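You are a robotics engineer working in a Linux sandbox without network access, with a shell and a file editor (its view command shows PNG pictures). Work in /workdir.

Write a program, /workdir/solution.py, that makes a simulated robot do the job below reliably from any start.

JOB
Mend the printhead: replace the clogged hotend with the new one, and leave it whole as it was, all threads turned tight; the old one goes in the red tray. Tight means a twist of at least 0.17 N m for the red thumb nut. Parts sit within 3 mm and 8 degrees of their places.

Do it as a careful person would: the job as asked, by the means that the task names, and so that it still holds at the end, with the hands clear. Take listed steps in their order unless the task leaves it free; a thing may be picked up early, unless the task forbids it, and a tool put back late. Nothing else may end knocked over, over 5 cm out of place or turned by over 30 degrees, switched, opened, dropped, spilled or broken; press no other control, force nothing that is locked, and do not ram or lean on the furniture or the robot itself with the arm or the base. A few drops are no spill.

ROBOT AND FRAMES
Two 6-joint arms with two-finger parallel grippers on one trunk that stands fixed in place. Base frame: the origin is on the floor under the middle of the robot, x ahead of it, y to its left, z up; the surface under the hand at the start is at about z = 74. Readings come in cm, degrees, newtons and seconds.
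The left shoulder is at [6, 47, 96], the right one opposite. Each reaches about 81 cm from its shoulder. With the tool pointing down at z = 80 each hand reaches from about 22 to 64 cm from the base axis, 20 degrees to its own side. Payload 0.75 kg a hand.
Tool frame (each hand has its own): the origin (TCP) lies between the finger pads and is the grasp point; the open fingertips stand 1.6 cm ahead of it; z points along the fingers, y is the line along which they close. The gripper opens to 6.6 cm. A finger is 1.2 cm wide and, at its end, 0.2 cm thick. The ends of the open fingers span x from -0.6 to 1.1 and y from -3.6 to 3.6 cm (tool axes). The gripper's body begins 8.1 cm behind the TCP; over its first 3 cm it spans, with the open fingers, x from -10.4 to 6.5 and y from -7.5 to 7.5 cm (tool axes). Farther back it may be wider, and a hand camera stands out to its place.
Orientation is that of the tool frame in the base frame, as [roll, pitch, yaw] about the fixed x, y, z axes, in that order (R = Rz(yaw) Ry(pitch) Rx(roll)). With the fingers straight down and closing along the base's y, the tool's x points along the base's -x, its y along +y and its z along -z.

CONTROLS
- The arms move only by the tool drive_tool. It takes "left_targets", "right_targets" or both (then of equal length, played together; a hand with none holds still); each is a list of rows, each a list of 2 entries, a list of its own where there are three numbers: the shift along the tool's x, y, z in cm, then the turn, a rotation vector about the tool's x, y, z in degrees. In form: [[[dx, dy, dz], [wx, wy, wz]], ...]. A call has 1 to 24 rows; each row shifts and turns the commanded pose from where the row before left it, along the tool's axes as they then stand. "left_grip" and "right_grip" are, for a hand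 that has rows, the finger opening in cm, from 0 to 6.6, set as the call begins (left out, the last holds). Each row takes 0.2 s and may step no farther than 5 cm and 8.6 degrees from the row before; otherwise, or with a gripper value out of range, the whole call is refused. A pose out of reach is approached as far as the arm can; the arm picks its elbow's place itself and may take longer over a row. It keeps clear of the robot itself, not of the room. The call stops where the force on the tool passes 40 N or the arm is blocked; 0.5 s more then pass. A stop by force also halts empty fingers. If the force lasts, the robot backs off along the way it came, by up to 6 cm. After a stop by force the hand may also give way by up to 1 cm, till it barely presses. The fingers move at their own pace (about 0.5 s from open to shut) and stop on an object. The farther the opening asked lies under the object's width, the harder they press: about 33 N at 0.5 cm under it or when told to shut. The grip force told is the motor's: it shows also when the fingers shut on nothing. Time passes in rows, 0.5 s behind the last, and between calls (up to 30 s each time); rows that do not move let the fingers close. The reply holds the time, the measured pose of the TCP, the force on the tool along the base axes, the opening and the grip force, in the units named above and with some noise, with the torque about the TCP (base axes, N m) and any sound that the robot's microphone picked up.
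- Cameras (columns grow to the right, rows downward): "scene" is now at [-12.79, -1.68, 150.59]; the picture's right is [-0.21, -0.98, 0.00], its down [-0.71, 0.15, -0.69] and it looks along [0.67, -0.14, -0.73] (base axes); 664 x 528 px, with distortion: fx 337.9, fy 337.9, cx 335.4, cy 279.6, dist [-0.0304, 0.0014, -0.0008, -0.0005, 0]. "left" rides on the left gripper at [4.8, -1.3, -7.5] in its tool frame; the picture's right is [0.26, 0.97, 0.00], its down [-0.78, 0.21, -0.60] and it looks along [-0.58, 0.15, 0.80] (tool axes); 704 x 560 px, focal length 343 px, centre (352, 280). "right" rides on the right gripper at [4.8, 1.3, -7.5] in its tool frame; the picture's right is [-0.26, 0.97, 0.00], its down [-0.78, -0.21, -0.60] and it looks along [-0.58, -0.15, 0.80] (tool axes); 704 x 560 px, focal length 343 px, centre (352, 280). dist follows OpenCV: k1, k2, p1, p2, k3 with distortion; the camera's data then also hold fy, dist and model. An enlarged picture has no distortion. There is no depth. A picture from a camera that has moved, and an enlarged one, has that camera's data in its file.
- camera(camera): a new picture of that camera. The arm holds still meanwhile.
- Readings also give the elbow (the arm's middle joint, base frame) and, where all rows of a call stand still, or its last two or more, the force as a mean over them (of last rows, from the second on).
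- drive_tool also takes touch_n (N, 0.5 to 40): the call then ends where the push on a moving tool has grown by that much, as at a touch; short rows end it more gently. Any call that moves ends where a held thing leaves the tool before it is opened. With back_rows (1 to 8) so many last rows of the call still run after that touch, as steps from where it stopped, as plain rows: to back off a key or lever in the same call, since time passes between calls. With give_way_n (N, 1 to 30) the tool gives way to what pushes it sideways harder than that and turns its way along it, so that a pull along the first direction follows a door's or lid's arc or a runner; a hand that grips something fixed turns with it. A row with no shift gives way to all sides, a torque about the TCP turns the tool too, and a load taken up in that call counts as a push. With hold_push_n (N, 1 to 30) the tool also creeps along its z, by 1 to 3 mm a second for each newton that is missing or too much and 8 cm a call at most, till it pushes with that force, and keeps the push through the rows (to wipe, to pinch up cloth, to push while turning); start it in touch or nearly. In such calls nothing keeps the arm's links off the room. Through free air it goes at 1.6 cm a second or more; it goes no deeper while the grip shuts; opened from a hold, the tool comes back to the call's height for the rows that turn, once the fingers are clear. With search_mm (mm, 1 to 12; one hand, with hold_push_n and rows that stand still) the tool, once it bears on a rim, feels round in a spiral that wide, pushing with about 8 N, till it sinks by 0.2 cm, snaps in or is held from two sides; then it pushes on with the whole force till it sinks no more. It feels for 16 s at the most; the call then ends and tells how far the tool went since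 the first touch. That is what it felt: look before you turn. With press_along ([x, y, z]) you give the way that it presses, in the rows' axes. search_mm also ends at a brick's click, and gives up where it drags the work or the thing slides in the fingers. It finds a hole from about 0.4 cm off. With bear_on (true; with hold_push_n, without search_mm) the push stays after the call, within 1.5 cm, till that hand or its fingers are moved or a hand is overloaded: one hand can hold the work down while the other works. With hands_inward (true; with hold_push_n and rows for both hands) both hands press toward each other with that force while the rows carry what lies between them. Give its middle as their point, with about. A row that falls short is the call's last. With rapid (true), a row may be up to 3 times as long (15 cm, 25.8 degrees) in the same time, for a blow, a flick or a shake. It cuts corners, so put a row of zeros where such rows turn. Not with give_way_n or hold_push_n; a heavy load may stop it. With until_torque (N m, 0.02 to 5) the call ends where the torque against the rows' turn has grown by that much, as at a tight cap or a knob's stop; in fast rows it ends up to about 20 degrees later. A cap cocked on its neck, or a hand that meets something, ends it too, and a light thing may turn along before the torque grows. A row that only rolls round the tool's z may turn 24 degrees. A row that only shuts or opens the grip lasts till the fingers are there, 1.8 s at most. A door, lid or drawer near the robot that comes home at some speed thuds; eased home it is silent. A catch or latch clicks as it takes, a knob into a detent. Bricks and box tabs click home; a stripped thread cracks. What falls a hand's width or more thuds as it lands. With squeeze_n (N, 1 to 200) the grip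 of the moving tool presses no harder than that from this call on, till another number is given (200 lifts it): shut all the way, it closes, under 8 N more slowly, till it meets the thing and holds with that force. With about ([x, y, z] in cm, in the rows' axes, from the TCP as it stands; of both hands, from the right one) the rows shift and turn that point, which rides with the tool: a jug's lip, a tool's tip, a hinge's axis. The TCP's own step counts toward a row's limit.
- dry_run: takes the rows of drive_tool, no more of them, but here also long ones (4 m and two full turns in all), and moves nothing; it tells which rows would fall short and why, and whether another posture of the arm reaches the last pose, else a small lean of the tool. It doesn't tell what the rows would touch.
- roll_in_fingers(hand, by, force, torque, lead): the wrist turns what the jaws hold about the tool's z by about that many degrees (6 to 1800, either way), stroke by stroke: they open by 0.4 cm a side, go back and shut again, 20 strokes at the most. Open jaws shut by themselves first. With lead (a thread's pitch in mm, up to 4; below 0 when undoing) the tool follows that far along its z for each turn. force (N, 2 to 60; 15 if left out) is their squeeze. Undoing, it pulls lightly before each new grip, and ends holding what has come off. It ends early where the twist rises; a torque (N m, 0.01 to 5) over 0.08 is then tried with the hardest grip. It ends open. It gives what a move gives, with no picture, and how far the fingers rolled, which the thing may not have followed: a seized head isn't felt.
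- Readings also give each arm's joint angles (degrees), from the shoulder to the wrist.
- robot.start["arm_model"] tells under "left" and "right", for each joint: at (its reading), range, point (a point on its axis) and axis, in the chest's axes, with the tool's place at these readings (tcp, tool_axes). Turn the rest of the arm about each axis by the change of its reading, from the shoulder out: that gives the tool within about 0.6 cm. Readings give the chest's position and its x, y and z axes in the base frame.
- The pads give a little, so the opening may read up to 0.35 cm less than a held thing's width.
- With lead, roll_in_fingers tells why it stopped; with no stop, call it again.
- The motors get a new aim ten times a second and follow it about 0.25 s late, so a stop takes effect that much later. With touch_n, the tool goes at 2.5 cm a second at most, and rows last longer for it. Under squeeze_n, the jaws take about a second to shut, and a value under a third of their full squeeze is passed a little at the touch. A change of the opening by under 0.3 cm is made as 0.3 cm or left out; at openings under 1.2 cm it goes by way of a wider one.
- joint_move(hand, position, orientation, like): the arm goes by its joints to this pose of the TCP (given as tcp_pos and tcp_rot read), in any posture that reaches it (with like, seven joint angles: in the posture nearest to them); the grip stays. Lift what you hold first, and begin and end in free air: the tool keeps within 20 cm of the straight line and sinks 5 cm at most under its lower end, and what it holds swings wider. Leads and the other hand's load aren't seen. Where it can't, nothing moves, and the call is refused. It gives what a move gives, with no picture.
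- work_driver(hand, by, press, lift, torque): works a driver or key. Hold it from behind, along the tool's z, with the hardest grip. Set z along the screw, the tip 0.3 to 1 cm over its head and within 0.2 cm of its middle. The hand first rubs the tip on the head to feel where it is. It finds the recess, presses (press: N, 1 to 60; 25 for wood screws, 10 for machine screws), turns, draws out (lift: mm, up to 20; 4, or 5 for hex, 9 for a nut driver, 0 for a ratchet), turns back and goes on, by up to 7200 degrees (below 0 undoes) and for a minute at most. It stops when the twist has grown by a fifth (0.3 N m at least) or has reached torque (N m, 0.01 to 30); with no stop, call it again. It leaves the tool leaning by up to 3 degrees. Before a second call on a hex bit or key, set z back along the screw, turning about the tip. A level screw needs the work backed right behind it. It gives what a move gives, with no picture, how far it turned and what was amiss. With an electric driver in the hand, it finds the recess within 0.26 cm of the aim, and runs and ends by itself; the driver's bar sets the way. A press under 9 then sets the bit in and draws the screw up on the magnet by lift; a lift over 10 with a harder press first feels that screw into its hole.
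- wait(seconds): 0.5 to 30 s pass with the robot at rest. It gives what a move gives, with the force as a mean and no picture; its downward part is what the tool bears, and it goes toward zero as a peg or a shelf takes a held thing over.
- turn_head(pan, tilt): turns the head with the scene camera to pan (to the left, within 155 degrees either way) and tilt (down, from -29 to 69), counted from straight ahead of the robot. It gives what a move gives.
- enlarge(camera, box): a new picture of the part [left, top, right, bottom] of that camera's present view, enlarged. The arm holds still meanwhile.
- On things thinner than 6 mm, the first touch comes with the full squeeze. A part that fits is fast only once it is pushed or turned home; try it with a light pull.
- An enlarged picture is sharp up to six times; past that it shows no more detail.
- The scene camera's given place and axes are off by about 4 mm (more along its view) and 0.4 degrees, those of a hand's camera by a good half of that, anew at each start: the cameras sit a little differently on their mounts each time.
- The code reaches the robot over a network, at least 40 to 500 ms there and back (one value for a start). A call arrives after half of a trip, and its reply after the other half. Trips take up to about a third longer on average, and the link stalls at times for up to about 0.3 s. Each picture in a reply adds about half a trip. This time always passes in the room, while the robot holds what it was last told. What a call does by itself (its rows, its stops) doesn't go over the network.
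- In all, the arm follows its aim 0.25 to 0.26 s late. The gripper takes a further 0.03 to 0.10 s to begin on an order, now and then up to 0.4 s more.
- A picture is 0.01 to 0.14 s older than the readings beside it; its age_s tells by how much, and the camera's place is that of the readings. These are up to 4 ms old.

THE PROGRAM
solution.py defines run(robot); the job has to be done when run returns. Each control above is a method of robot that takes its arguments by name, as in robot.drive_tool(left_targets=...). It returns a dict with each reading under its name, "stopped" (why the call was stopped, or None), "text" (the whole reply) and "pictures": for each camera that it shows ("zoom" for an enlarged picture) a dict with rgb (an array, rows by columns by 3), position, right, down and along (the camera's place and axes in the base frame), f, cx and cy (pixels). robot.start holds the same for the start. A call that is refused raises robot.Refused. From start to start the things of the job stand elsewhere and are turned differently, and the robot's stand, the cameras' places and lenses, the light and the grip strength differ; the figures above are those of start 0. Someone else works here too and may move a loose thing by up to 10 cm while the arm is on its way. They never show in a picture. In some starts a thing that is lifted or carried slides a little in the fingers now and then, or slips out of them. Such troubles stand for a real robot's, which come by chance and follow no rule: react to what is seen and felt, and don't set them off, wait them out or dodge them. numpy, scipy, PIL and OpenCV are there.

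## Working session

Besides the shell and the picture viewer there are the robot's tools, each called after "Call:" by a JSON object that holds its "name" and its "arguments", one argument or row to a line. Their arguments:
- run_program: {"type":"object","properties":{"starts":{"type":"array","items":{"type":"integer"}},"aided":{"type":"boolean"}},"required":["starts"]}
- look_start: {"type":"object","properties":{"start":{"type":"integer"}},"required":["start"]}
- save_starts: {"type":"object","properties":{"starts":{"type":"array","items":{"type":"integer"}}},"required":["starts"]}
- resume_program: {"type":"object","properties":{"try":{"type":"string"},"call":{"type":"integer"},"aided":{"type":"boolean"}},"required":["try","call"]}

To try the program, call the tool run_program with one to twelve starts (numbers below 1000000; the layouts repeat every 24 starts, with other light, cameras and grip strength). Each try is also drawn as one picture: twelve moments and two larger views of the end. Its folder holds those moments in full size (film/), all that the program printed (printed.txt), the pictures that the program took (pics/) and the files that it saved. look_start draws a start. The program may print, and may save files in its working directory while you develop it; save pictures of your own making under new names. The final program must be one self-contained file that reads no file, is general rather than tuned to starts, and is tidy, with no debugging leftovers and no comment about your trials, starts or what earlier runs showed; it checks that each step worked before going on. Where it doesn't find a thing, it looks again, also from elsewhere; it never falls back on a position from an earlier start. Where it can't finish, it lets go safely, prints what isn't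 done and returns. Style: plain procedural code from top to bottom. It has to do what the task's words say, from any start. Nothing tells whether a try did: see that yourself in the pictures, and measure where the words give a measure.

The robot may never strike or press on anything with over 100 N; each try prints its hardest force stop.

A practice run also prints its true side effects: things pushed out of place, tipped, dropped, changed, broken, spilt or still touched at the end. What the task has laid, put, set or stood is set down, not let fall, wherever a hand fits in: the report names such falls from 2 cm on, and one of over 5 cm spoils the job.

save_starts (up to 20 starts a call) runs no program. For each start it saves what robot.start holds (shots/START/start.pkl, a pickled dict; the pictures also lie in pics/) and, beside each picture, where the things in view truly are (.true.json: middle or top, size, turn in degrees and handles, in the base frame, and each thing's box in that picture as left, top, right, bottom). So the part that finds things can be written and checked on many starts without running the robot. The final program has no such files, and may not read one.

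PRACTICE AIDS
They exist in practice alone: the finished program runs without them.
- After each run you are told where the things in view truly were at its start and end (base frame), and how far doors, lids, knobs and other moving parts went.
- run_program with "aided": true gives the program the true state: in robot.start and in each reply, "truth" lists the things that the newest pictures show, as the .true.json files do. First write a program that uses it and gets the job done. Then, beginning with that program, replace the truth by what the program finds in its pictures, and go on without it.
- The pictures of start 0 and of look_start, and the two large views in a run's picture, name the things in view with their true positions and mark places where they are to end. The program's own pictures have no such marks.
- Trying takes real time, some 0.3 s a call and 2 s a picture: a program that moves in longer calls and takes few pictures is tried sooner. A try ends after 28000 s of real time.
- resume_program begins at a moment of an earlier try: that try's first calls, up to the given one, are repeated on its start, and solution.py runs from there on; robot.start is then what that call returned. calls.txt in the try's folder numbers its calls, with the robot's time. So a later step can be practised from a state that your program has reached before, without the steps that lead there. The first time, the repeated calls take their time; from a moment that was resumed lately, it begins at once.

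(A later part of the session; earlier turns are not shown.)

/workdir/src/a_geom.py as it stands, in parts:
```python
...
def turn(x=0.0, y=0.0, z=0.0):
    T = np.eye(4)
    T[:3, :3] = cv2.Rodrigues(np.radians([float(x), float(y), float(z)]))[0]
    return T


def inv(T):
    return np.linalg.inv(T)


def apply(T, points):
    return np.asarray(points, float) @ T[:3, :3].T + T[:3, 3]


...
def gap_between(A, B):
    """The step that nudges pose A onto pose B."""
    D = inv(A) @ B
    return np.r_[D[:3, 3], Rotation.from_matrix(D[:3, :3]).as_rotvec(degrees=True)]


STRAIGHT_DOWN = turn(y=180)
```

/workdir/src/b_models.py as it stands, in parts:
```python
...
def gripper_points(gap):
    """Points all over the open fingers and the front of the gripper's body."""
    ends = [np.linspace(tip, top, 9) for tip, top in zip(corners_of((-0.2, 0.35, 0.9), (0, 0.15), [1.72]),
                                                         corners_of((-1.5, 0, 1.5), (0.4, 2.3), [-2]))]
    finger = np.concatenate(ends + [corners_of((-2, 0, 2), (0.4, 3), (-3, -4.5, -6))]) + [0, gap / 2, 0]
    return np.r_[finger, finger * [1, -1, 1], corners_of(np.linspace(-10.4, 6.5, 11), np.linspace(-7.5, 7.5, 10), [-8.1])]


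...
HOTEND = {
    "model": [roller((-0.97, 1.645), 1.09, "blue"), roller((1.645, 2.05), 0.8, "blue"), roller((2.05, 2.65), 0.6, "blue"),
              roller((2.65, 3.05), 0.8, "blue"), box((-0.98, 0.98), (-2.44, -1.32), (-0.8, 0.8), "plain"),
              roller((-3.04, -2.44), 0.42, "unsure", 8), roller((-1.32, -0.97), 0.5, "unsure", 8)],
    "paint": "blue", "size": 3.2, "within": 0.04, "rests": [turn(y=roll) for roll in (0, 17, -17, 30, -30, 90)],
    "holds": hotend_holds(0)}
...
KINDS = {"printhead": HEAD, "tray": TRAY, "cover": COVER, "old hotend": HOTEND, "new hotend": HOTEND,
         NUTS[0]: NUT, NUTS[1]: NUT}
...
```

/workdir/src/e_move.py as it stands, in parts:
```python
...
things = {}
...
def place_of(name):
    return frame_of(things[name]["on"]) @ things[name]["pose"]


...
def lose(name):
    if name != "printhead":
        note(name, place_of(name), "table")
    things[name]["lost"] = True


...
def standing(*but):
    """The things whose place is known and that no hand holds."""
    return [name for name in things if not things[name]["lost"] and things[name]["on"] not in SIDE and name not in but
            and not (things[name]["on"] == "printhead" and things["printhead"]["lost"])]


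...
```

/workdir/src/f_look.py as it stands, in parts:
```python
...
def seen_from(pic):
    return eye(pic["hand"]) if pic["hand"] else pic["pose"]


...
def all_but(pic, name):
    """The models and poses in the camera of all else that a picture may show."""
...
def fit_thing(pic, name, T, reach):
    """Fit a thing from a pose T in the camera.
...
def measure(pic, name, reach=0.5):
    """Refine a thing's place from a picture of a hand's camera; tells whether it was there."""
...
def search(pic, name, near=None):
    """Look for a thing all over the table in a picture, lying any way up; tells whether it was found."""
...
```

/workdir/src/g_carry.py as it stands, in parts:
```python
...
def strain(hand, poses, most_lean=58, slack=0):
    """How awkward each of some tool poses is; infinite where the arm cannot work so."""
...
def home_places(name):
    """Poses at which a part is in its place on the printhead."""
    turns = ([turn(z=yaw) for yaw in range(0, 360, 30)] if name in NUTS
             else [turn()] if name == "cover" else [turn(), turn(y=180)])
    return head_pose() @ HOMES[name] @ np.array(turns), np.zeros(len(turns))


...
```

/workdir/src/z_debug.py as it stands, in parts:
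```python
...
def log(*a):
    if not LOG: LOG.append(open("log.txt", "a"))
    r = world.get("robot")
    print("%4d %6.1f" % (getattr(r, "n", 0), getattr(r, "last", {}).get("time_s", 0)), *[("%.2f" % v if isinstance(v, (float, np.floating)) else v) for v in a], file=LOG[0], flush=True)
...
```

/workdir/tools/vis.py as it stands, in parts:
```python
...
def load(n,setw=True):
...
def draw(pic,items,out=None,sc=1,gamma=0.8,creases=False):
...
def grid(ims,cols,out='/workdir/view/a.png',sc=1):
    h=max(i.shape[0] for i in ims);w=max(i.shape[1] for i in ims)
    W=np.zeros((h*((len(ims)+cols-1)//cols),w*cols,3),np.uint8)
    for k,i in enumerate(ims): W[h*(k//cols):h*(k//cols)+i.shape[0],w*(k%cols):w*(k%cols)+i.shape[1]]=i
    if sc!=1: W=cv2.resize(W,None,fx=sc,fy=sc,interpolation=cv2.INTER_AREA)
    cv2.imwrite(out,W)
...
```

```bash
cd /workdir && cat > tools/lg.sh <<'EOF'
#!/bin/bash
# lg.sh RUN FROM TO
awk -v a=$2 -v b=$3 '$1>=a && $1<=b' /workdir/runs/$1/log.txt | grep -E "^ *[0-9]+ +[0-9.]+ " | grep -v -E "^ +[0-9]+ +[0-9.]+ +(off|guess)" | sed -e 's/  */ /g' | cut -c1-${4:-170}
EOF
chmod +x tools/lg.sh; tools/lg.sh 020_start0 168 217
```

```text
 168 344.8 [p040]
 168 344.8 measure tray table 0.79 innov [ 0. -0. -0.14 -1.8 -0.26 -0.01] [ 40.46 -12.41 73.86]
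 168 344.8 hold old hotend left 2.10 16.05 lean 32.00 32.00 [ 40.46 -12.41 75.49] tilt 0.00 0.00
 169 348.3 r 8 pos [ 28.21 -41.88 102.45] spin 14 F [5.9, 1.5, 1.6] Tz -0.02 gap 6.60 0N 
 170 353.4 l 21 {'left_grip': 6.6} pos [41.65 8.72 83.06] spin -72 F [-4.6, 7.9, 0.6] Tz -0.03 gap 6.60 0N 
 171 353.4 [p041]
 171 353.4 measure printhead printhead 0.92 innov [ 0.12 -0.01 0.01 -0.02 0.14 0.04] [45.51 11.72 74.01]
 171 353.4 measure old hotend printhead 0.80 innov [ 0.04 0.02 0.01 -0.04 0.48 0.28] ('home', [0.04, 0.02, 0.01, -0.04, 0.48, 0.28])
 172 355.8 l 1 {'left_grip': 3.1} pos [43.2 9.87 80.81] spin -72 F [1.1, -1.4, 1.6] Tz 0.08 gap 4.22 0N 
 173 355.8 [p042]
 173 355.8 measure printhead printhead 0.88 innov [-0.02 0.02 -0.04 -0.03 -0.01 -0.02] [45.5 11.74 73.96]
 173 355.8 measure old hotend printhead 0.74 innov [ 0. 0.01 -0. 0.79 -1.1 0.06] ('home', [0.04, 0.03, 0.01, 0.76, -0.62, 0.34])
 174 357.9 l 1 pos [43.33 9.96 80.39] spin -70 F [1.0, -0.9, 2.3] Tz 0.13 gap 3.12 0N 
 175 359.9 l 5 pos [44.18 10.54 78.59] spin -70 F [-0.1, -1.3, 3.7] Tz 0.10 gap 3.12 0N 
 176 361.0 l 1 pos [44.22 10.68 78.31] spin -70 F [-1.2, 0.6, 2.0] Tz 0.09 gap 3.12 0N 
 177 362.4 l 1 {'squeeze_n': 22, 'left_grip': 0.0} pos [44.2 10.71 78.22] spin -70 F [0.4, -2.1, 3.6] Tz 0.12 gap 2.08 20N 
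 178 363.9 l 3 pos [44.17 10.82 79.05] spin -70 F [3.9, -6.7, -5.4] Tz -0.10 gap 2.08 19N 
 179 365.9 l 5 pos [44.2 10.8 81.25] spin -72 F [0.5, -1.8, -5.1] Tz -0.12 gap 2.08 20N 
 180 365.9 [p043]
 180 365.9 measure old hotend left 0.86 innov [ 0.03 0. 0. -1.47 1.04 0.75] ('home', [-0.0, 0.1, 3.08, -0.43, 0.66, 1.31])
 181 368.6 l 3 pos [44.25 10.71 83.69] spin -74 F [0.9, -2.8, -4.2] Tz -0.13 gap 2.08 20N 
 182 372.3 l 14 pos [ 39.89 -11.54 83.26] spin -157 F [-5.2, 10.6, 0.9] Tz 0.04 gap 2.08 20N 
 183 373.5 l 1 pos [ 39.98 -11.92 80.43] spin -157 F [-6.0, 9.9, 1.9] Tz 0.01 gap 2.08 20N 
 184 373.5 [p044]
 184 373.5 measure tray table 0.93 innov [ 0.16 -0.17 -0.18 -0.38 -0.48 0.18] [ 40.4 -12.63 73.82]
 184 373.5 measure old hotend left 0.65 innov [ 0.01 -0. 0. 0.29 -2.27 0.39] [ 40.61 -12.54 79.71]
 185 380.3 l 46 pos [ 40.41 -12.21 80.91] spin 0 F [-1.3, 1.2, 1.5] Tz -0.03 gap 2.08 19N 
 186 385.6 l 46 pos [ 40.25 -11.86 80.35] spin 152 F [1.7, -2.9, 0.1] Tz 0.03 gap 2.08 19N 
 187 386.7 l 1 pos [ 40.45 -12.09 80.22] spin 152 F [0.5, 0.0, 2.5] Tz -0.02 gap 2.08 20N 
 188 386.7 [p045]
 188 386.7 measure old hotend left 0.80 innov [-0. -0.01 -0. 0.72 0.75 -0.05] [ 40.58 -12.72 79.43]
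 189 389.6 l 4 pos [ 40.35 -12.05 78.02] spin 151 F [-7.7, 10.4, 2.8] Tz 0.00 gap 2.08 19N 
 190 391.7 l 6 pos [ 40.53 -12.13 76.27] spin 151 F [-4.6, 7.2, 3.7] Tz -0.05 gap 2.08 19N 
 190 391.7 set down at [ 0.23 -0.17 -0.04]
 191 392.8 l 1 pos [ 40.57 -12.16 76.3 ] spin 151 F [3.5, -4.2, -2.0] Tz -0.02 gap 2.08 19N 
 192 393.9 l 1 {'left_grip': 3.1} pos [ 40.53 -12.02 75.99] spin 151 F [4.4, -7.5, -3.1] Tz -0.04 gap 3.08 0N 
 193 395.8 l 5 pos [ 39.95 -10.22 78.89] spin 149 F [8.1, -12.3, -4.2] Tz -0.02 gap 3.08 0N 
 194 395.8 [p046]
 194 395.8 measure old hotend table 0.40 innov [ 0.26 0.22 -0.16 0.54 -84.67 -0.03] [ 40.45 -13.09 75.31]
 195 395.8 [p047]
 195 395.8 MISHAP the old hotend is not where it was Traceback (most recent call last):
 196 401.1 l 1 pos [ 39.89 -10.16 78.75] spin 149 F [1.4, -1.2, -2.6] Tz 0.04 gap 3.08 0N 
 197 402.2 l 1 {'left_grip': 3.1} pos [ 39.89 -10.16 78.75] spin 149 F [0.5, -1.2, -2.2] Tz 0.01 gap 3.08 0N 
 198 404.2 l 5 pos [39.41 -8.27 81.74] spin 148 F [7.5, -10.9, -4.1] Tz -0.04 gap 3.08 0N 
 199 406.1 l 5 pos [39.38 -8.3 89.09] spin 151 F [1.2, -2.4, -4.4] Tz 0.08 gap 3.08 0N 
 200 411.4 l 22 pos [ 27.97 42. 102.37] spin 10 F [2.2, -0.5, -3.8] Tz 0.03 gap 3.08 0N 
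 203 412.8 [p048]
 204 417.9 r 13 {'right_grip': 6.6} pos [ 36.06 -15.71 83.39] spin 4 F [-4.3, -5.0, 0.4] Tz -0.01 gap 6.60 0N 
 205 417.9 [p049]
 205 417.9 measure old hotend table 0.60 innov [ -0.02 -0. -0.03 -0.1 -39.86 0.18] [ 41.25 -12.8 74.2 ]
 205 417.9 MISHAP no hand can take the old hotend to its place Traceback (most recent call last):
 206 428.2 r 1 pos [ 36.15 -15.57 83.46] spin 4 F [-2.8, -3.8, -1.0] Tz 0.08 gap 6.60 0N 
 207 429.3 r 1 {'right_grip': 6.6} pos [ 36.15 -15.57 83.47] spin 4 F [-2.4, -4.0, -1.8] Tz 0.03 gap 6.60 0N 
 208 431.2 r 5 pos [ 36.6 -15.08 86.48] spin 4 F [0.5, 0.3, -3.7] Tz 0.00 gap 6.60 0N 
 209 432.7 r 3 pos [ 36.59 -15.08 89.01] spin 4 F [1.2, 2.1, -4.1] Tz 0.02 gap 6.60 0N 
 210 435.4 r 9 pos [ 28.16 -41.98 102.27] spin 14 F [4.4, 1.6, 1.3] Tz -0.02 gap 6.60 0N 
 213 436.8 [p050]
 214 441.9 r 13 {'right_grip': 6.6} pos [ 35.95 -15.43 83.4 ] spin 5 F [-4.3, -4.2, 1.0] Tz 0.01 gap 6.60 0N 
 215 441.9 [p051]
 215 441.9 measure old hotend table 0.73 innov [-0.05 0.02 -0.04 1.7 25.53 -1.29] [ 40.46 -12.87 75.52]
 215 441.9 hold old hotend right 2.10 2.98 lean 8.75 1.00 [ 46.5 -24.5 75.09] tilt 26.73 17.00
 216 449.0 r 10 {'right_grip': 6.6} pos [ 39.62 -13.22 82.85] spin -52 F [6.3, 5.5, -2.8] Tz -0.02 gap 6.60 0N 
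 217 449.0 [p052]
 217 449.0 measure old hotend table 0.84 innov [ 0.05 0.04 -0.09 0.42 -9.14 1.18] [ 40.47 -12.9 75.42]
 217 449.0 hold old hotend right 2.10 1.20 lean 9.00 8.58 [ 40.4 -12.63 75.49] tilt 17.58 0.00
```

```bash
cd /workdir && cat tools/show.py; python3 tools/show.py 3 0.6 020_start0/p045 020_start0/p046 020_start0/p047 020_start0/p049 020_start0/p051 020_start0/p052; python3 - <<'EOF'
import pickle
for n in (45,46,47,49,51,52):
    d=pickle.load(open('/workdir/runs/020_start0/p%03d.pkl'%n,'rb'))
    print(n,[{k:v for k,v in t.items() if k in('name','centre','yaw','tilt')} for t in d['truth'] if 'clogged' in t['name']])
EOF
```

```text
exec(open('/workdir/tools/vis.py').read())
import sys
ims=[]
for n in sys.argv[3:]:
    d,pic=load(n); im=((pic['rgb'][:,:,::-1]/255.)**0.75*255).astype(np.uint8).copy(); cv2.putText(im,n[-4:],(3,24),0,0.9,(0,255,255),2); ims.append(im)
grid(ims,int(sys.argv[1]),sc=float(sys.argv[2]))
45 [{'name': 'clogged hotend', 'centre': [40.7, -12.4, 79.4], 'yaw': -164.0, 'tilt': 2}]
46 [{'name': 'clogged hotend', 'centre': [40.5, -12.6, 75.5], 'yaw': -164.0, 'tilt': 19}]
47 [{'name': 'clogged hotend', 'centre': [40.5, -12.6, 75.5], 'yaw': -164.0, 'tilt': 19}]
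49 [{'name': 'clogged hotend', 'centre': [40.5, -12.6, 75.5], 'yaw': -164.0, 'tilt': 19}]
51 [{'name': 'clogged hotend', 'centre': [40.5, -12.6, 75.5], 'yaw': -164.0, 'tilt': 19}]
52 [{'name': 'clogged hotend', 'centre': [40.5, -12.6, 75.5], 'yaw': -164.0, 'tilt': 19}]
```

View /workdir/view/a.png

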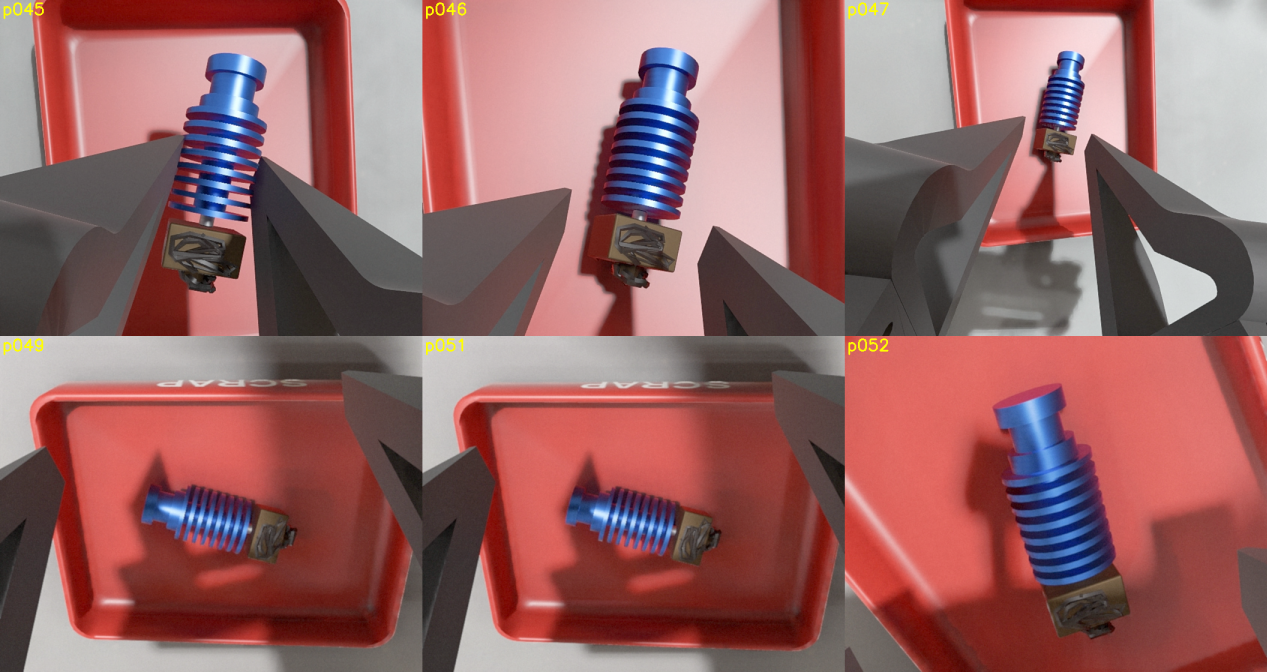

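```bash
cd /workdir && cat > /tmp/t2.py <<'EOF'
exec(open('/workdir/tools/vis.py').read())
ims=[]
name='old hotend'
for n in ('020_start0/p046','020_start0/p047','020_start0/p049'):
    d,pic=load(n)
    E=inv(seen_from(pic))@place_of(name)
    ims.append(draw(pic,[(HOTEND['model'],E,all_but(pic,name))],gamma=0.7))
    for r in (0.15,0.5,1.5):
        T,s,_=fit_thing(pic,name,E,r); print(n,r,s,gap_between(E,T))
        if r==0.5: ims.append(draw(pic,[(HOTEND['model'],T,all_but(pic,name))],gamma=0.7))
    if 'p046' in n:
        cv2.imwrite('/workdir/view/b.png',np.hstack([pic['paint'][...,k] for k in range(3)])*255)
d,pic=load('020_start0/p047'); lose(name); print(search(pic,name,place_of(name)[:2,3]))
grid(ims[:2]+ims[4:],2,sc=0.9)
EOF
python3 /tmp/t2.py
```

```text
020_start0/p046 0.15 0.2 [-0.12  0.01  0.15 -0.16  3.   -0.76]
020_start0/p046 0.5 0.27419354838709675 [ 0.07  0.28 -0.26  0.7   2.65 -5.89]
020_start0/p046 1.5 0.2880658436213992 [ 0.26  0.21 -0.12  0.09  1.61  0.17]
020_start0/p047 0.15 0.24528301886792453 [-0.11  0.01  0.1  -0.06 -2.46 -0.74]
020_start0/p047 0.5 0.3055555555555556 [-0.08  0.16 -0.07  0.58 -1.96 -1.68]
020_start0/p047 1.5 0.28695652173913044 [-0.11  0.18 -0.09  0.23  0.25 -1.69]
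020_start0/p049 0.15 0.26380368098159507 [ 0.    0.05 -0.03  0.91  0.69 -1.56]
020_start0/p049 0.5 0.2670807453416149 [ 0.01  0.05 -0.01  0.91  0.6  -1.51]
020_start0/p049 1.5 0.27380952380952384 [-0.03 -0.14 -0.02  1.02 -2.74 -0.66]
  guess old hotend [44.71 11.11 77.4 ] -51.95 0.00 0.00 0.00
  guess old hotend [ 41.18 -15.    74.64] 19.00 0.16 0.51 0.22
  guess old hotend [ 40.29 -13.32  75.01] -159.73 0.20 0.51 0.31
  guess old hotend [ 40.77 -13.38  74.74] -171.89 1.94 0.53 0.35
  guess old hotend [ 40.49 -13.3   74.89] -164.38 17.20 0.50 0.35
  guess old hotend [ 41.13 -14.97  74.7 ] 18.39 17.55 0.48 0.21
  guess old hotend [ 40.8  -13.2   75.01] -174.18 16.65 0.45 0.31
  guess old hotend [ 41.08 -14.97  74.83] 17.20 17.03 0.48 0.14
  guess old hotend [ 40.25 -13.18  75.23] -159.51 17.85 0.48 0.30
  guess old hotend [ 40.58 -15.05  75.17] -2.62 16.95 0.47 0.15
  guess old hotend [ 40.41 -13.07  75.35] -162.01 30.95 0.49 0.25
  guess old hotend [ 41.08 -14.96  74.73] 18.11 30.00 0.48 0.16
  guess old hotend [ 40.6  -14.99  75.01] -0.43 29.74 0.46 0.18
  guess old hotend [ 40.39 -13.29  74.96] -162.56 29.51 0.50 0.25
  guess old hotend [ 41.23 -14.88  75.06] 18.40 30.24 0.49 0.13
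  guess old hotend [ 40.86 -13.21  74.98] -176.37 29.95 0.47 0.28
  guess old hotend [ 41.17 -14.91  74.62] -141.82 90.06 0.49 0.15
  guess old hotend [ 40.54 -13.26  74.93] -71.57 90.05 0.49 0.30
  guess old hotend [ 40.82 -13.39  74.67] 89.07 90.12 0.49 0.32
False[ WARN:0@0.652] global loadsave.cpp:1063 imwrite_ Unsupported depth image for selected encoder is fallbacked to CV_8U.
```

View /workdir/view/a.png

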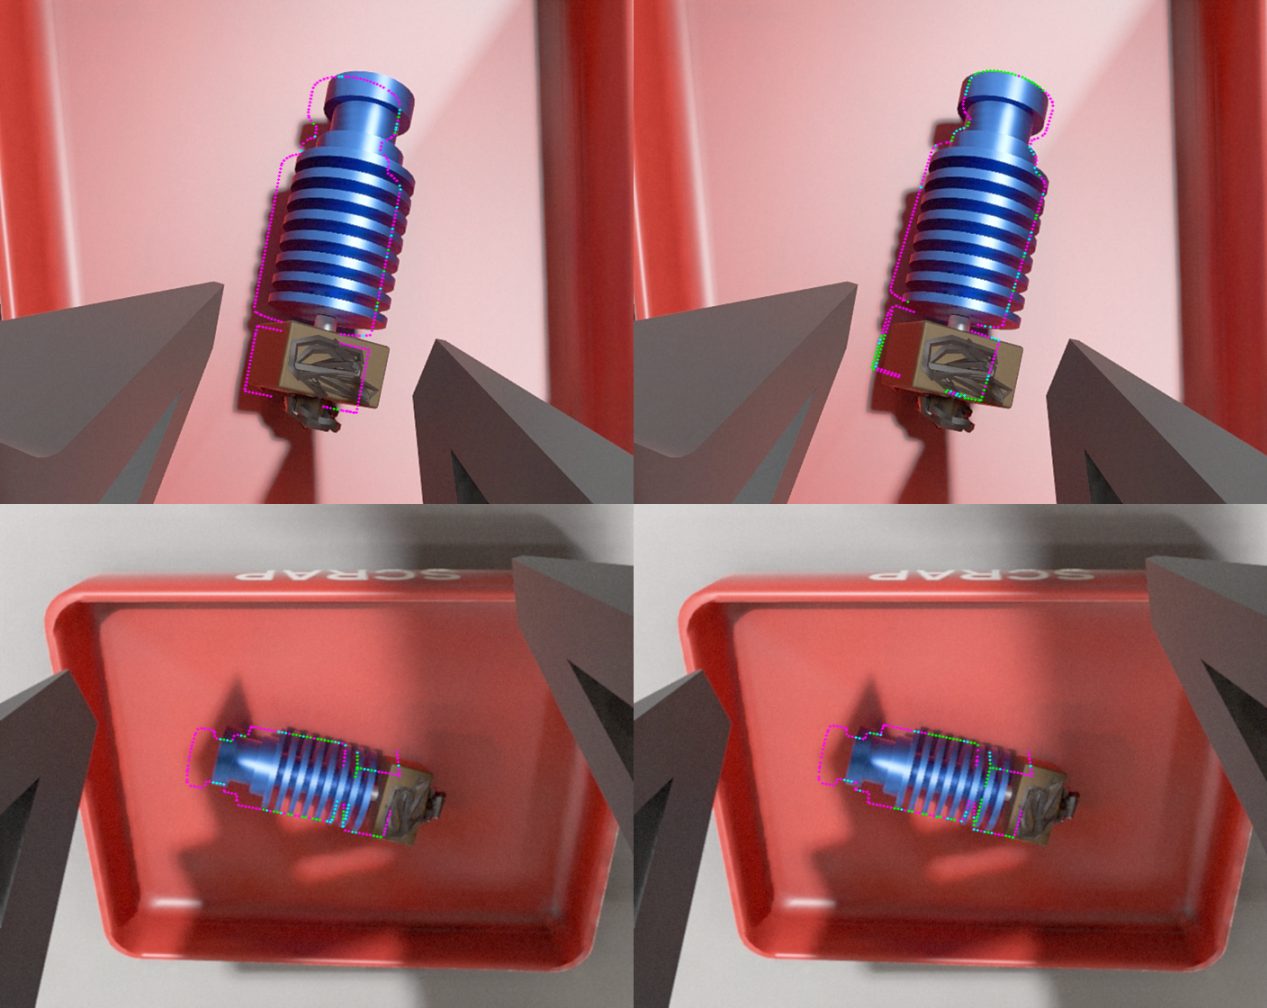

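```bash
cd /workdir && python3 tools/show.py 3 0.6 020_start8/p044 020_start8/p047 020_start8/p049 020_start8/p051 020_start8/p056 020_start8/p060; python3 - <<'EOF'
import pickle
for n in (44,47,48,49,51,54,56,60):
    d=pickle.load(open('/workdir/runs/020_start8/p%03d.pkl'%n,'rb'))
    print(n,[{k:v for k,v in t.items() if k not in('box',)} for t in d['truth'] if 'new' in t['name']])
EOF
```

```text
44 [{'name': 'new hotend', 'centre': [37.5, 22.5, 75.7], 'size': [2.2, 6.1, 2.2], 'yaw': -29.0, 'tilt': 15, 'foot_top_z': [74.3, 77.0]}]
47 [{'name': 'new hotend', 'centre': [36.4, 20.6, 78.3], 'size': [2.2, 6.1, 2.2], 'yaw': 60.0, 'tilt': 1, 'foot_top_z': [77.2, 79.4]}]
48 [{'name': 'new hotend', 'centre': [38.6, 25.8, 75.7], 'size': [2.2, 6.1, 2.2], 'yaw': 81.0, 'tilt': 74, 'foot_top_z': [74.3, 77.2]}]
49 [{'name': 'new hotend', 'centre': [38.5, 25.3, 75.7], 'size': [2.2, 6.1, 2.2], 'yaw': -104.0, 'tilt': 98, 'foot_top_z': [74.5, 77.0]}]
51 [{'name': 'new hotend', 'centre': [38.5, 25.3, 75.7], 'size': [2.2, 6.1, 2.2], 'yaw': -104.0, 'tilt': 98, 'foot_top_z': [74.5, 77.0]}]
54 [{'name': 'new hotend', 'centre': [39.1, 25.0, 75.7], 'size': [2.2, 6.1, 2.2], 'yaw': -119.0, 'tilt': 165, 'foot_top_z': [74.3, 77.0]}]
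56 [{'name': 'new hotend', 'centre': [39.1, 25.0, 75.7], 'size': [2.2, 6.1, 2.2], 'yaw': -119.0, 'tilt': 165, 'foot_top_z': [74.3, 77.0]}]
60 [{'name': 'new hotend', 'centre': [34.8, -2.5, 77.4], 'size': [2.2, 6.1, 2.2], 'yaw': 117.0, 'tilt': 180, 'foot_top_z': [76.3, 78.5]}]
```

View /workdir/view/a.png

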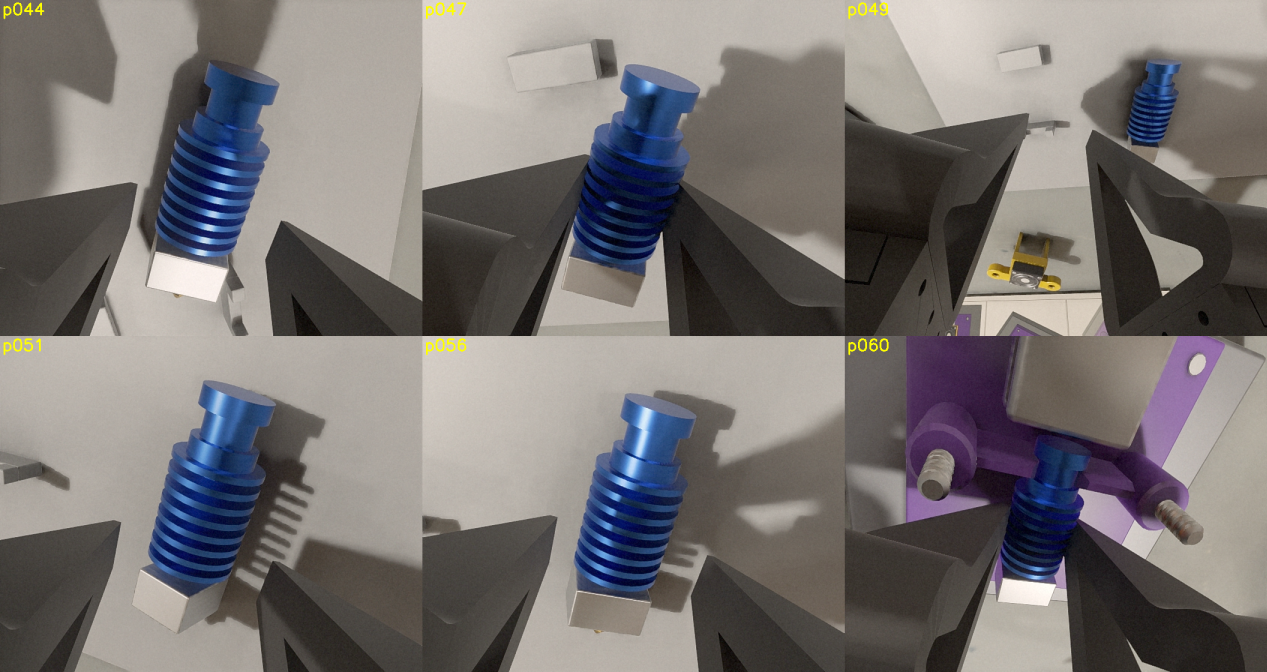

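```bash
cd /workdir && cat > /tmp/t3.py <<'EOF'
exec(open('/workdir/tools/vis.py').read())
name='new hotend'
d,pic=load('020_start8/p046')
measure(pic,'printhead'); measure(pic,name)
print(gap_between(STRAIGHT_DOWN@turn(z=90),things[name]['pose']), things[name]['pose'].round(2))
goals,costs=home_places(name)
tools=goals@inv(things[name]['pose'])
print(strain('left',tools),strain('left',tools,slack=3))
for T in tools:
    pts=apply(T,gripper_points(2.1+1))
    for n in standing():
        P=apply(inv(place_of(n)),pts)
        for k,part in enumerate(KINDS[n]['model']):
            dd=(P@part['planes'][:,:3].T+part['planes'][:,3]).max(1)
            if dd.min()<0.1: print(n,k,part['paint'],dd.min(),gripper_points(3.1)[dd.argmin()],P[dd.argmin()])
    break
print([ (t['name'],t['centre'],t['tilt']) for t in d['truth'] if 'new' in t['name']])
EOF
python3 /tmp/t3.py; tools/lg.sh 020_start8 312 353 150
```

```text
   measure printhead printhead 0.89 innov [-0.29  0.07 -0.02  0.34  0.26 -1.77] [35.4  -2.1  73.98]
   measure new hotend left 0.80 innov [-0.01  0.03 -0.01 -0.08 -5.57  0.2 ] ('home', [0.18, 0.03, 5.21, 0.19, -5.42, 1.87])
[-0.01  0.04 -1.2  -0.43 -6.28 -0.18] [[-0.    1.    0.01  0.04]
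 [ 0.99  0.   -0.11 -0.01]
 [-0.11  0.01 -0.99  1.2 ]
 [ 0.    0.    0.    1.  ]]
[inf inf] [inf inf]
[('new hotend', [34.9, -2.6, 82.6], 4)]
 312 469.5 l 1 pos [35.28 1.8 82.59] spin 163 F [2.2, -2.1, -3.2] Tz 0.00 gap 2.91 0N 
 312 469.5 height 0.16
 313 470.5 l 1 {'squeeze_n': 200, 'left_grip': 0.0} pos [35.29 1.74 82.66] spin 163 F [3.1, -4.8, -2.4] Tz -0.05 gap 2.22 32N 
 314 471.2 l 1 pos [35.29 1.73 82.66] spin 156 F [3.6, -6.0, -0.7] Tz 0.03 gap 2.21 33N 
 315 472.0 l 1 pos [35.22 1.72 82.67] spin 133 F [1.8, -2.7, -3.4] Tz 0.05 gap 2.21 34N 
 316 472.8 l 1 pos [35.23 1.73 82.67] spin 110 F [2.3, -2.9, -4.3] Tz 0.05 gap 2.21 33N 
 317 473.6 l 1 pos [35.27 1.75 82.67] spin 87 F [2.3, -4.4, -3.9] Tz 0.05 gap 2.21 32N 
 318 474.4 l 1 pos [35.25 1.8 82.66] spin 64 F [-2.8, 4.2, -3.2] Tz 0.04 gap 2.21 33N 
 319 475.1 l 1 pos [35.35 1.84 82.64] spin 41 F [0.9, 0.1, -1.0] Tz 0.05 gap 2.21 33N 
 320 475.9 l 1 pos [35.48 1.9 82.67] spin 18 F [0.2, -1.7, -2.8] Tz 0.05 gap 2.21 33N 
 321 476.7 l 1 pos [35.53 1.95 82.67] spin -5 F [2.0, -0.8, -3.3] Tz 0.06 gap 2.21 33N 
 322 477.5 l 1 pos [35.56 1.98 82.66] spin -28 F [0.6, 1.5, -2.5] Tz -0.01 gap 2.21 33N 
 323 478.2 l 1 pos [35.58 1.99 82.66] spin -51 F [-0.8, 4.4, -4.9] Tz 0.06 gap 2.21 33N 
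 324 479.0 l 1 pos [35.57 1.98 82.66] spin -74 F [4.2, -2.9, -3.7] Tz 0.07 gap 2.21 32N 
 325 479.8 l 1 pos [35.62 1.98 82.64] spin -97 F [3.3, -2.9, -3.7] Tz 0.05 gap 2.21 33N 
 326 480.6 l 1 pos [35.54 1.9 82.65] spin -120 F [-0.6, 0.0, -4.7] Tz 0.04 gap 2.21 33N 
 327 481.4 l 1 pos [35.45 1.83 82.66] spin -143 F [3.6, -3.1, -3.3] Tz 0.01 gap 2.21 33N 
 328 482.1 l 1 pos [35.33 1.77 82.63] spin -163 F [1.4, -2.8, -3.7] Tz 0.05 gap 2.21 33N 
 329 486.0 l 15 {'left_grip': 2.95} pos [35.6 1.74 83.14] spin 162 F [0.6, 1.2, -2.9] Tz 0.01 gap 2.91 0N 
 330 486.0 [p079]
 330 486.0 measure printhead printhead 0.01 innov [-1.15 -0.04 -0.57 0.96 7.4 -1.45] [34.79 -0.53 73.43]
 331 486.0 [p080]
 331 486.0 MISHAP the printhead is not where it was Traceback (most recent call last):
 332 488.2 l 1 pos [35.56 1.65 83.15] spin 162 F [0.8, -1.2, -1.4] Tz -0.02 gap 2.91 0N 
 333 488.9 l 1 {'left_grip': 3.25} pos [35.55 1.73 83.2 ] spin 163 F [-3.0, 6.2, -1.1] Tz 0.00 gap 3.22 0N 
 334 490.5 l 5 pos [35.54 1.79 86.76] spin 163 F [0.6, -1.6, -4.7] Tz 0.02 gap 3.22 0N 
 335 491.7 l 3 pos [35.47 1.8 88.95] spin 162 F [1.2, -1.9, -4.8] Tz 0.05 gap 3.22 0N 
 336 496.9 l 23 pos [ 27.64 41.95 102.07] spin 10 F [5.9, -1.1, 1.5] Tz 0.03 gap 3.22 0N 
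 339 498.0 [p081]
 340 501.9 r 14 {'right_grip': 6.6} pos [29.85 -8.29 88.34] spin 1 F [-4.3, -7.5, -1.4] Tz -0.03 gap 6.58 0N 
 341 501.9 [p082]
 341 501.9 measure printhead printhead 1.00 innov [-0.01 0. 0.06 -0.11 0.09 0.15] [36.46 -4.38 74.06]
 342 504.1 r 5 {'right_grip': 6.6} pos [36.52 -0.93 86.8 ] spin 1 F [-6.8, -10.7, -0.9] Tz 0.02 gap 6.58 0N 
 343 507.3 r 8 {'right_grip': 3.25} pos [36.63 -0.79 86.84] spin -163 F [-2.9, -5.7, -0.6] Tz 0.00 gap 3.25 0N 
 344 507.3 [p083]
 344 507.3 measure printhead printhead 0.86 innov [-0.15 0.1 -0.03 0.43 0.52 0.09] [36.52 -4.24 73.97]
 344 507.3 measure first nut printhead 0.96 innov [ 0.05 0.07 -0.03 0. -0. -0. ] ('home', [0.0, 0.06, 0.16, 0.0, -0.0, 64.05])
 345 508.5 r 1 pos [36.63 -1. 84.64] spin -163 F [1.0, 1.2, 2.5] Tz 0.01 gap 3.25 0N 
 346 508.5 [p084]
 346 508.5 measure printhead printhead 0.86 innov [-0. 0.02 -0.03 0.16 0.18 -0.07] [36.64 -4.34 73.97]
 346 508.5 measure first nut printhead 0.93 innov [ 0.05 0.01 0.07 0. -0. -0. ] ('home', [0.02, 0.1, 0.23, 0.0, -0.0, 64.5])
 347 510.2 r 4 pos [36.5 -0.99 82.6 ] spin -163 F [1.8, 1.5, 2.7] Tz -0.03 gap 3.25 0N 
 347 510.2 height 0.18
 348 513.2 r 15 {'squeeze_n': 200, 'until_torque': 0.2, 'right_grip': 0.0} pos [36.23 -1.06 82.52] spin 40 F [2.2, 1.6, -0.8] Tz -0.39 gap 2.19 32N st
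 349 514.0 r 1 pos [36.3 -1.03 82.52] spin 43 F [5.0, 7.5, 5.2] Tz 0.30 gap 2.19 32N 
 349 514.0 twists [0.22 0.3 ]
 350 514.8 r 1 pos [36.3 -1.03 82.53] spin 43 F [6.7, 8.3, 2.7] Tz -0.30 gap 2.18 33N 
 351 515.8 r 1 {'right_grip': 3.25} pos [36.31 -1.03 82.52] spin 41 F [0.9, 3.3, -0.8] Tz -0.04 gap 3.28 0N 
 352 517.4 r 5 pos [36.25 -1.02 86.02] spin 41 F [0.6, 0.3, -4.3] Tz 0.00 gap 3.28 0N 
 353 517.4 [p085]
 353 517.4 measure printhead printhead 0.94 innov [-0.01 -0.23 0.04 -0.34 0.14 -0.08] [36.41 -4.46 74.04]
 353 517.4 measure first nut printhead 1.00 innov [-0.12 -0.03 -0.23 -0. 0. -0. ] ('home', [-0.0, -0.02, -0.0, -0.0, 0.0, 64.53])
 353 517.4 == checkpoint step10 cpu 32 tighten the first nut
 353 517.4 hold second nut right 2.25 0.01 lean 0.00 0.00 [39.11 -6.62 80.55] tilt 0.00 0.00
```

```bash
cd /workdir && tools/lg.sh 020_start0 337 356 150; python3 - <<'EOF'
import pickle,glob
for run in ('020_start0','020_start8'):
    last=None
    for f in sorted(glob.glob('/workdir/runs/%s/p*.pkl'%run)):
        d=pickle.load(open(f,'rb'))
        t=[(t['centre'],t['yaw']) for t in d['truth'] if t['name']=='printhead']
        if t and t!=last: print(run,f[-8:-4],t); last=t
EOF
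```

```text
 337 641.7 l 1 pos [44.61 15.12 82.57] spin 163 F [1.2, -0.6, 1.1] Tz -0.01 gap 2.98 0N 
 337 641.7 height 0.33
 338 645.8 l 15 {'squeeze_n': 200, 'until_torque': 0.2, 'left_grip': 0.0} pos [44.66 15.25 82.45] spin -162 F [-2.7, 2.1, 0.9] Tz -0.01 gap 2.24 33N 
 339 649.9 l 15 {'left_grip': 2.95} pos [44.55 15.39 82.24] spin 162 F [2.1, -1.7, 0.6] Tz 0.00 gap 2.94 0N 
 340 649.9 [p084]
 340 649.9 measure printhead printhead 0.94 innov [-0.01 -0.01 -0.02 -0.38 0.03 -0.03] [45.5 11.82 73.98]
 340 649.9 measure first nut printhead 1.00 innov [-0.02 -0.03 -0.08 -0. 0. -0. ] ('home', [-0.1, -0.04, 0.11, -0.0, -0.0, 52.39])
 341 651.8 l 1 pos [44.74 15.13 82.45] spin 163 F [2.3, -2.0, -3.9] Tz -0.01 gap 2.94 0N 
 341 651.8 height 0.20
 342 655.9 l 15 {'squeeze_n': 200, 'until_torque': 0.2, 'left_grip': 0.0} pos [44.7 15.14 82.48] spin -162 F [-2.8, 2.0, -3.9] Tz -0.03 gap 2.20 33N 
 343 660.0 l 15 {'left_grip': 2.95} pos [43.06 12.67 83.01] spin 161 F [-4.0, -5.5, -2.1] Tz -0.19 gap 2.80 0N 
 344 660.0 [p085]
 344 660.0 measure printhead printhead 0.30 innov [ 0.25 -0.24 -0.17 -0.06 -0.88 -0.7 ] [45.49 11.47 73.83]
 345 660.0 [p086]
 345 660.0 MISHAP the printhead is not where it was Traceback (most recent call last):
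 346 663.4 l 1 pos [42.99 12.64 82.99] spin 162 F [-1.6, 0.6, -1.8] Tz 0.04 gap 2.92 0N 
 347 665.0 l 1 {'left_grip': 3.25} pos [42.89 12.57 83. ] spin 162 F [1.5, -2.3, -0.7] Tz -0.01 gap 3.20 0N 
 348 666.9 l 5 pos [42.86 12.64 86.46] spin 162 F [1.2, -2.0, -4.6] Tz 0.01 gap 3.20 0N 
 349 668.4 l 3 pos [42.82 12.8 88.96] spin 162 F [0.7, -1.5, -3.5] Tz -0.02 gap 3.20 0N 
 350 673.9 l 23 pos [ 28.03 42.2 102.15] spin 11 F [5.1, -1.9, 2.2] Tz 0.01 gap 3.20 0N 
 353 675.3 [p087]
 354 680.2 l 13 {'left_grip': 6.6} pos [38.67 13.19 88.65] spin 2 F [-5.4, 6.5, -0.2] Tz 0.04 gap 6.60 0N 
 355 680.2 [p088]
 355 680.2 measure printhead printhead 0.99 innov [-0.05 -0.02 0.03 -0.27 0.07 0.08] [46.5 10.17 74.03]
 355 680.2 drag left 3.00 lean 0.00 by [-2. 1. 0.] clear 3.15 1.75 1.12
 356 683.2 l 4 {'left_grip': 6.6} pos [45.65 9.43 87.42] spin -11 F [-5.9, 4.9, 0.0] Tz 0.04 gap 6.60 0N 
020_start0 p001 [([53.2, 10.1, 77.1], -52.0)]
020_start0 p012 [([45.0, 12.1, 77.1], -51.0)]
020_start0 p016 [([45.1, 12.2, 77.1], -52.0)]
020_start0 p021 [([44.9, 12.3, 77.1], -51.0)]
020_start0 p027 [([45.1, 12.3, 77.1], -51.0)]
020_start0 p030 [([45.3, 12.3, 77.1], -51.0)]
020_start0 p032 [([45.3, 12.3, 77.1], -52.0)]
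020_start0 p033 [([45.3, 12.2, 77.1], -52.0)]
020_start0 p082 [([45.1, 12.5, 77.1], -51.0)]
020_start0 p083 [([45.2, 12.4, 77.1], -52.0)]
020_start0 p085 [([46.4, 10.6, 77.1], -53.0)]
020_start0 p091 [([44.8, 11.7, 77.1], -53.0)]
020_start0 p096 [([44.6, 11.8, 77.1], -56.0)]
020_start0 p104 [([44.6, 11.9, 77.1], -55.0)]
020_start0 p105 [([44.4, 11.9, 77.1], -56.0)]
020_start0 p106 [([44.4, 11.7, 77.1], -55.0)]
020_start0 p107 [([44.3, 11.7, 77.1], -55.0)]
020_start0 p108 [([44.3, 11.7, 77.1], -56.0)]
020_start0 p109 [([44.3, 11.7, 77.1], -55.0)]
020_start0 p110 [([44.4, 11.6, 77.1], -55.0)]
020_start0 p113 [([54.5, 7.9, 77.1], -58.0)]
020_start8 p001 [([35.0, -2.0, 77.1], -66.0)]
020_start8 p013 [([35.1, -2.0, 77.1], -67.0)]
020_start8 p015 [([35.2, -2.0, 77.1], -67.0)]
020_start8 p016 [([35.2, -1.9, 77.1], -66.0)]
020_start8 p024 [([35.3, -2.0, 77.1], -65.0)]
020_start8 p025 [([35.4, -2.0, 77.1], -65.0)]
020_start8 p028 [([35.6, -2.1, 77.1], -63.0)]
020_start8 p032 [([35.6, -2.0, 77.1], -63.0)]
020_start8 p067 [([35.6, -2.1, 77.1], -63.0)]
020_start8 p074 [([35.6, -1.6, 77.1], -64.0)]
020_start8 p075 [([35.5, -1.5, 77.1], -64.0)]
020_start8 p076 [([35.5, -1.5, 77.1], -63.0)]
020_start8 p079 [([36.6, -4.3, 77.1], -65.0)]
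020_start8 p092 [([36.4, -4.6, 77.1], -67.0)]
020_start8 p093 [([36.3, -4.6, 77.1], -68.0)]
020_start8 p094 [([36.4, -4.7, 77.1], -68.0)]
020_start8 p095 [([36.4, -4.8, 77.1], -68.0)]
020_start8 p097 [([36.5, -4.8, 77.1], -67.0)]
```

```bash
cd /workdir && python3 tools/show.py 3 0.6 020_start0/p084 020_start0/p085 020_start0/p086 020_start8/p078 020_start8/p079 020_start8/p080; head -3 runs/020_start0/calls.txt | cut -c1-200; sed -n 341,346p runs/020_start0/calls.txt | cut -c1-700; grep -E "^ 34[23] " runs/020_start0/log.txt | cut -c1-400; ls runs/020_start0/film runs/020_start0/pics | head -30
```

```text
1 2.4 s drive_tool
2 5.3 s drive_tool
3 6.9 s turn_head
341 651.8 s drive_tool
342 655.9 s drive_tool
343 660.0 s drive_tool
344 660.4 s enlarge
345 661.9 s enlarge
346 663.4 s drive_tool
 342  655.9   l 15 {'squeeze_n': 200, 'until_torque': 0.2, 'left_grip': 0.0} pos [44.7  15.14 82.48] spin -162 F [-2.8, 2.0, -3.9] Tz -0.03 gap 2.20 33N  
 343  660.0   l 15 {'left_grip': 2.95} pos [43.06 12.67 83.01] spin 161 F [-4.0, -5.5, -2.1] Tz -0.19 gap 2.80 0N  
runs/020_start0/film:
00_0s.png
01_39s.png
02_74s.png
03_113s.png
04_168s.png
05_234s.png
06_369s.png
07_461s.png
08_602s.png
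09_676s.png
10_799s.png
11_932s.png

runs/020_start0/pics:
000_left.json
000_left.png
000_right.json
000_right.png
000_scene.json
000_scene.png
005_scene.json
005_scene.png
006_zoom.json
006_zoom.png
008_zoom.json
008_zoom.png
011_zoom.json
011_zoom.png
013_zoom.json
```

View /workdir/view/a.png

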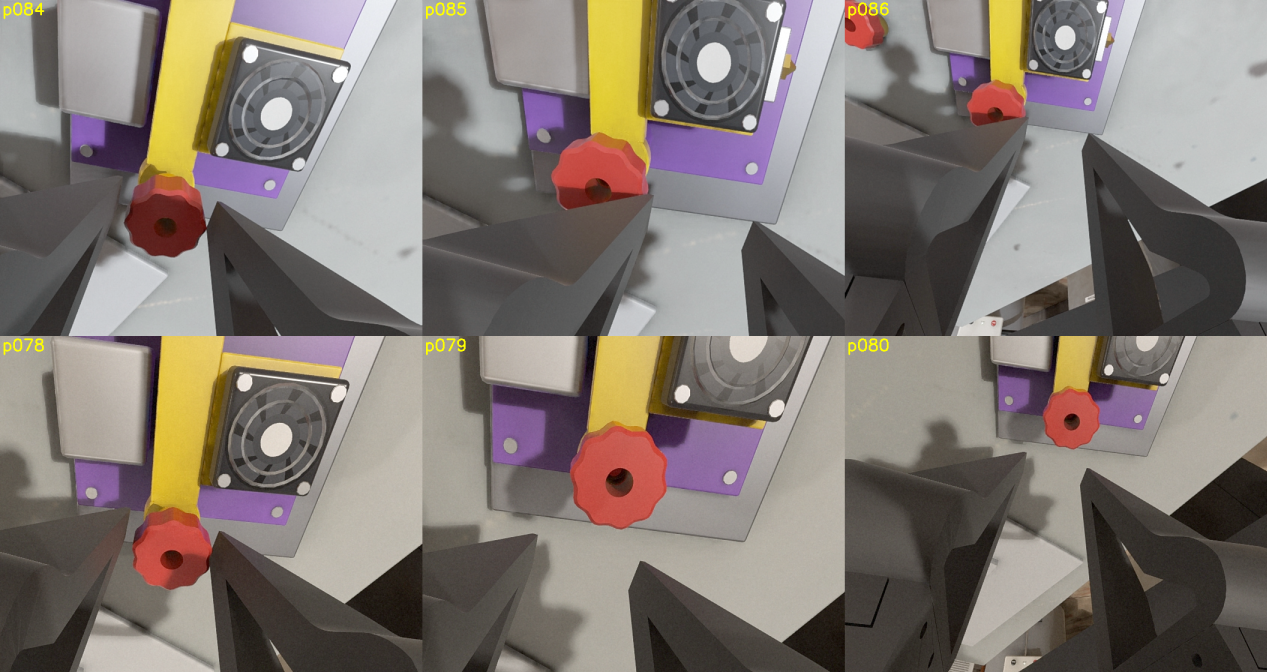

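```bash
cd /workdir && for r in 020_start0 020_start8; do grep -B3 -E " pull " runs/$r/log.txt | grep -v "off \[" | sed -e 's/  */ /g' | cut -c1-150; done
```

```text
 70 150.9 l 15 {'squeeze_n': 200, 'left_grip': 0.0} pos [44.69 15.01 82.7 ] spin 162 F [7.2, -5.9, -1.4] Tz 0.03 gap 2.18 33N 
 71 152.6 l 4 pos [44.43 15.15 82.7 ] spin 163 F [2.8, -3.5, -8.0] Tz 0.02 gap 2.18 33N 
 71 152.6 pull 0.00
--
 76 163.9 l 15 {'squeeze_n': 200, 'left_grip': 0.0} pos [44.53 15.02 82.75] spin 163 F [0.7, -0.6, 1.1] Tz 0.06 gap 2.18 33N 
 77 165.7 l 4 pos [44.52 15.03 83.67] spin 163 F [1.4, -1.3, -4.1] Tz -0.01 gap 2.18 33N 
 77 165.7 pull 0.92
--
 126 270.4 l 15 {'squeeze_n': 200, 'left_grip': 0.0} pos [48.4 10.26 82.78] spin 163 F [2.0, -3.1, 7.6] Tz 0.00 gap 2.20 33N 
 127 272.1 l 4 pos [48.33 10.36 82.93] spin 163 F [8.0, -8.0, -10.1] Tz 0.03 gap 2.20 33N 
 127 272.1 pull 0.15
 128 274.0 l 5 pos [48.15 10.5 83.19] spin 163 F [5.2, -5.4, -13.6] Tz 0.10 gap 2.18 33N 
 128 274.0 pull 0.41
--
 133 285.6 l 15 {'squeeze_n': 200, 'left_grip': 0.0} pos [48.37 10.09 83.08] spin 162 F [-5.7, 4.4, -0.5] Tz -0.05 gap 2.18 33N 
 134 287.4 l 4 pos [48.54 9.99 84.39] spin 162 F [11.7, -9.4, -1.2] Tz 0.03 gap 2.18 33N 
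 134 287.4 pull 1.31
--
 326 620.3 l 14 {'until_torque': 0.2} pos [44.78 15.15 83.16] spin -162 F [-0.5, 1.5, 8.9] Tz 0.04 gap 2.20 19N 
 327 622.0 l 4 pos [44.51 15.3 83.25] spin -163 F [-0.5, -0.2, -13.5] Tz -0.02 gap 2.20 19N 
 327 622.0 pull 0.09
--
 436 802.6 l 14 {'until_torque': 0.2} pos [47.81 9.68 82.77] spin -162 F [-5.5, 3.4, 9.2] Tz 0.04 gap 2.20 20N 
 437 804.5 l 4 pos [47.79 9.93 82.86] spin -163 F [5.0, -3.5, -11.1] Tz 0.05 gap 2.20 19N 
 437 804.5 pull 0.09
 56 99.6 l 15 {'squeeze_n': 200, 'left_grip': 0.0} pos [34.89 1.29 83.17] spin 162 F [6.2, -9.7, -0.5] Tz 0.03 gap 2.19 33N 
 57 101.0 l 4 pos [34.86 1.35 84. ] spin 163 F [0.8, -1.1, -5.4] Tz -0.02 gap 2.19 33N 
 57 101.0 pull 0.83
--
 104 188.0 r 15 {'squeeze_n': 200, 'right_grip': 0.0} pos [38.19 -4.25 82.95] spin -163 F [-1.9, -3.4, 1.3] Tz 0.02 gap 2.18 33N 
 105 189.4 r 4 pos [37.95 -4.21 83.77] spin -163 F [0.5, -0.1, -3.9] Tz -0.01 gap 2.18 33N 
 105 189.4 pull 0.82
--
 291 426.1 l 14 {'until_torque': 0.2} pos [35.28 1.27 82.85] spin -162 F [-1.2, 3.9, 13.2] Tz 0.01 gap 2.27 20N 
 292 427.5 l 4 pos [35.01 1.43 83.14] spin -163 F [-2.8, 4.3, -14.3] Tz 0.05 gap 2.27 20N 
 292 427.5 pull 0.29
 293 429.1 l 5 pos [34.88 1.5 83.26] spin -162 F [1.7, -3.8, -14.0] Tz 0.01 gap 2.27 20N 
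 293 429.1 pull 0.41
--
 377 544.6 r 14 {'until_torque': 0.2} pos [39.13 -6.45 82.7 ] spin 163 F [-1.2, -2.8, 6.6] Tz 0.07 gap 2.21 19N 
 378 546.0 r 4 pos [38.93 -6.69 82.83] spin 163 F [-0.5, -0.8, -13.4] Tz -0.05 gap 2.21 20N 
 378 546.0 pull 0.13
 379 547.5 r 5 pos [38.79 -6.81 82.88] spin 163 F [-0.3, 0.1, -16.4] Tz -0.02 gap 2.21 19N 
 379 547.5 pull 0.19
```

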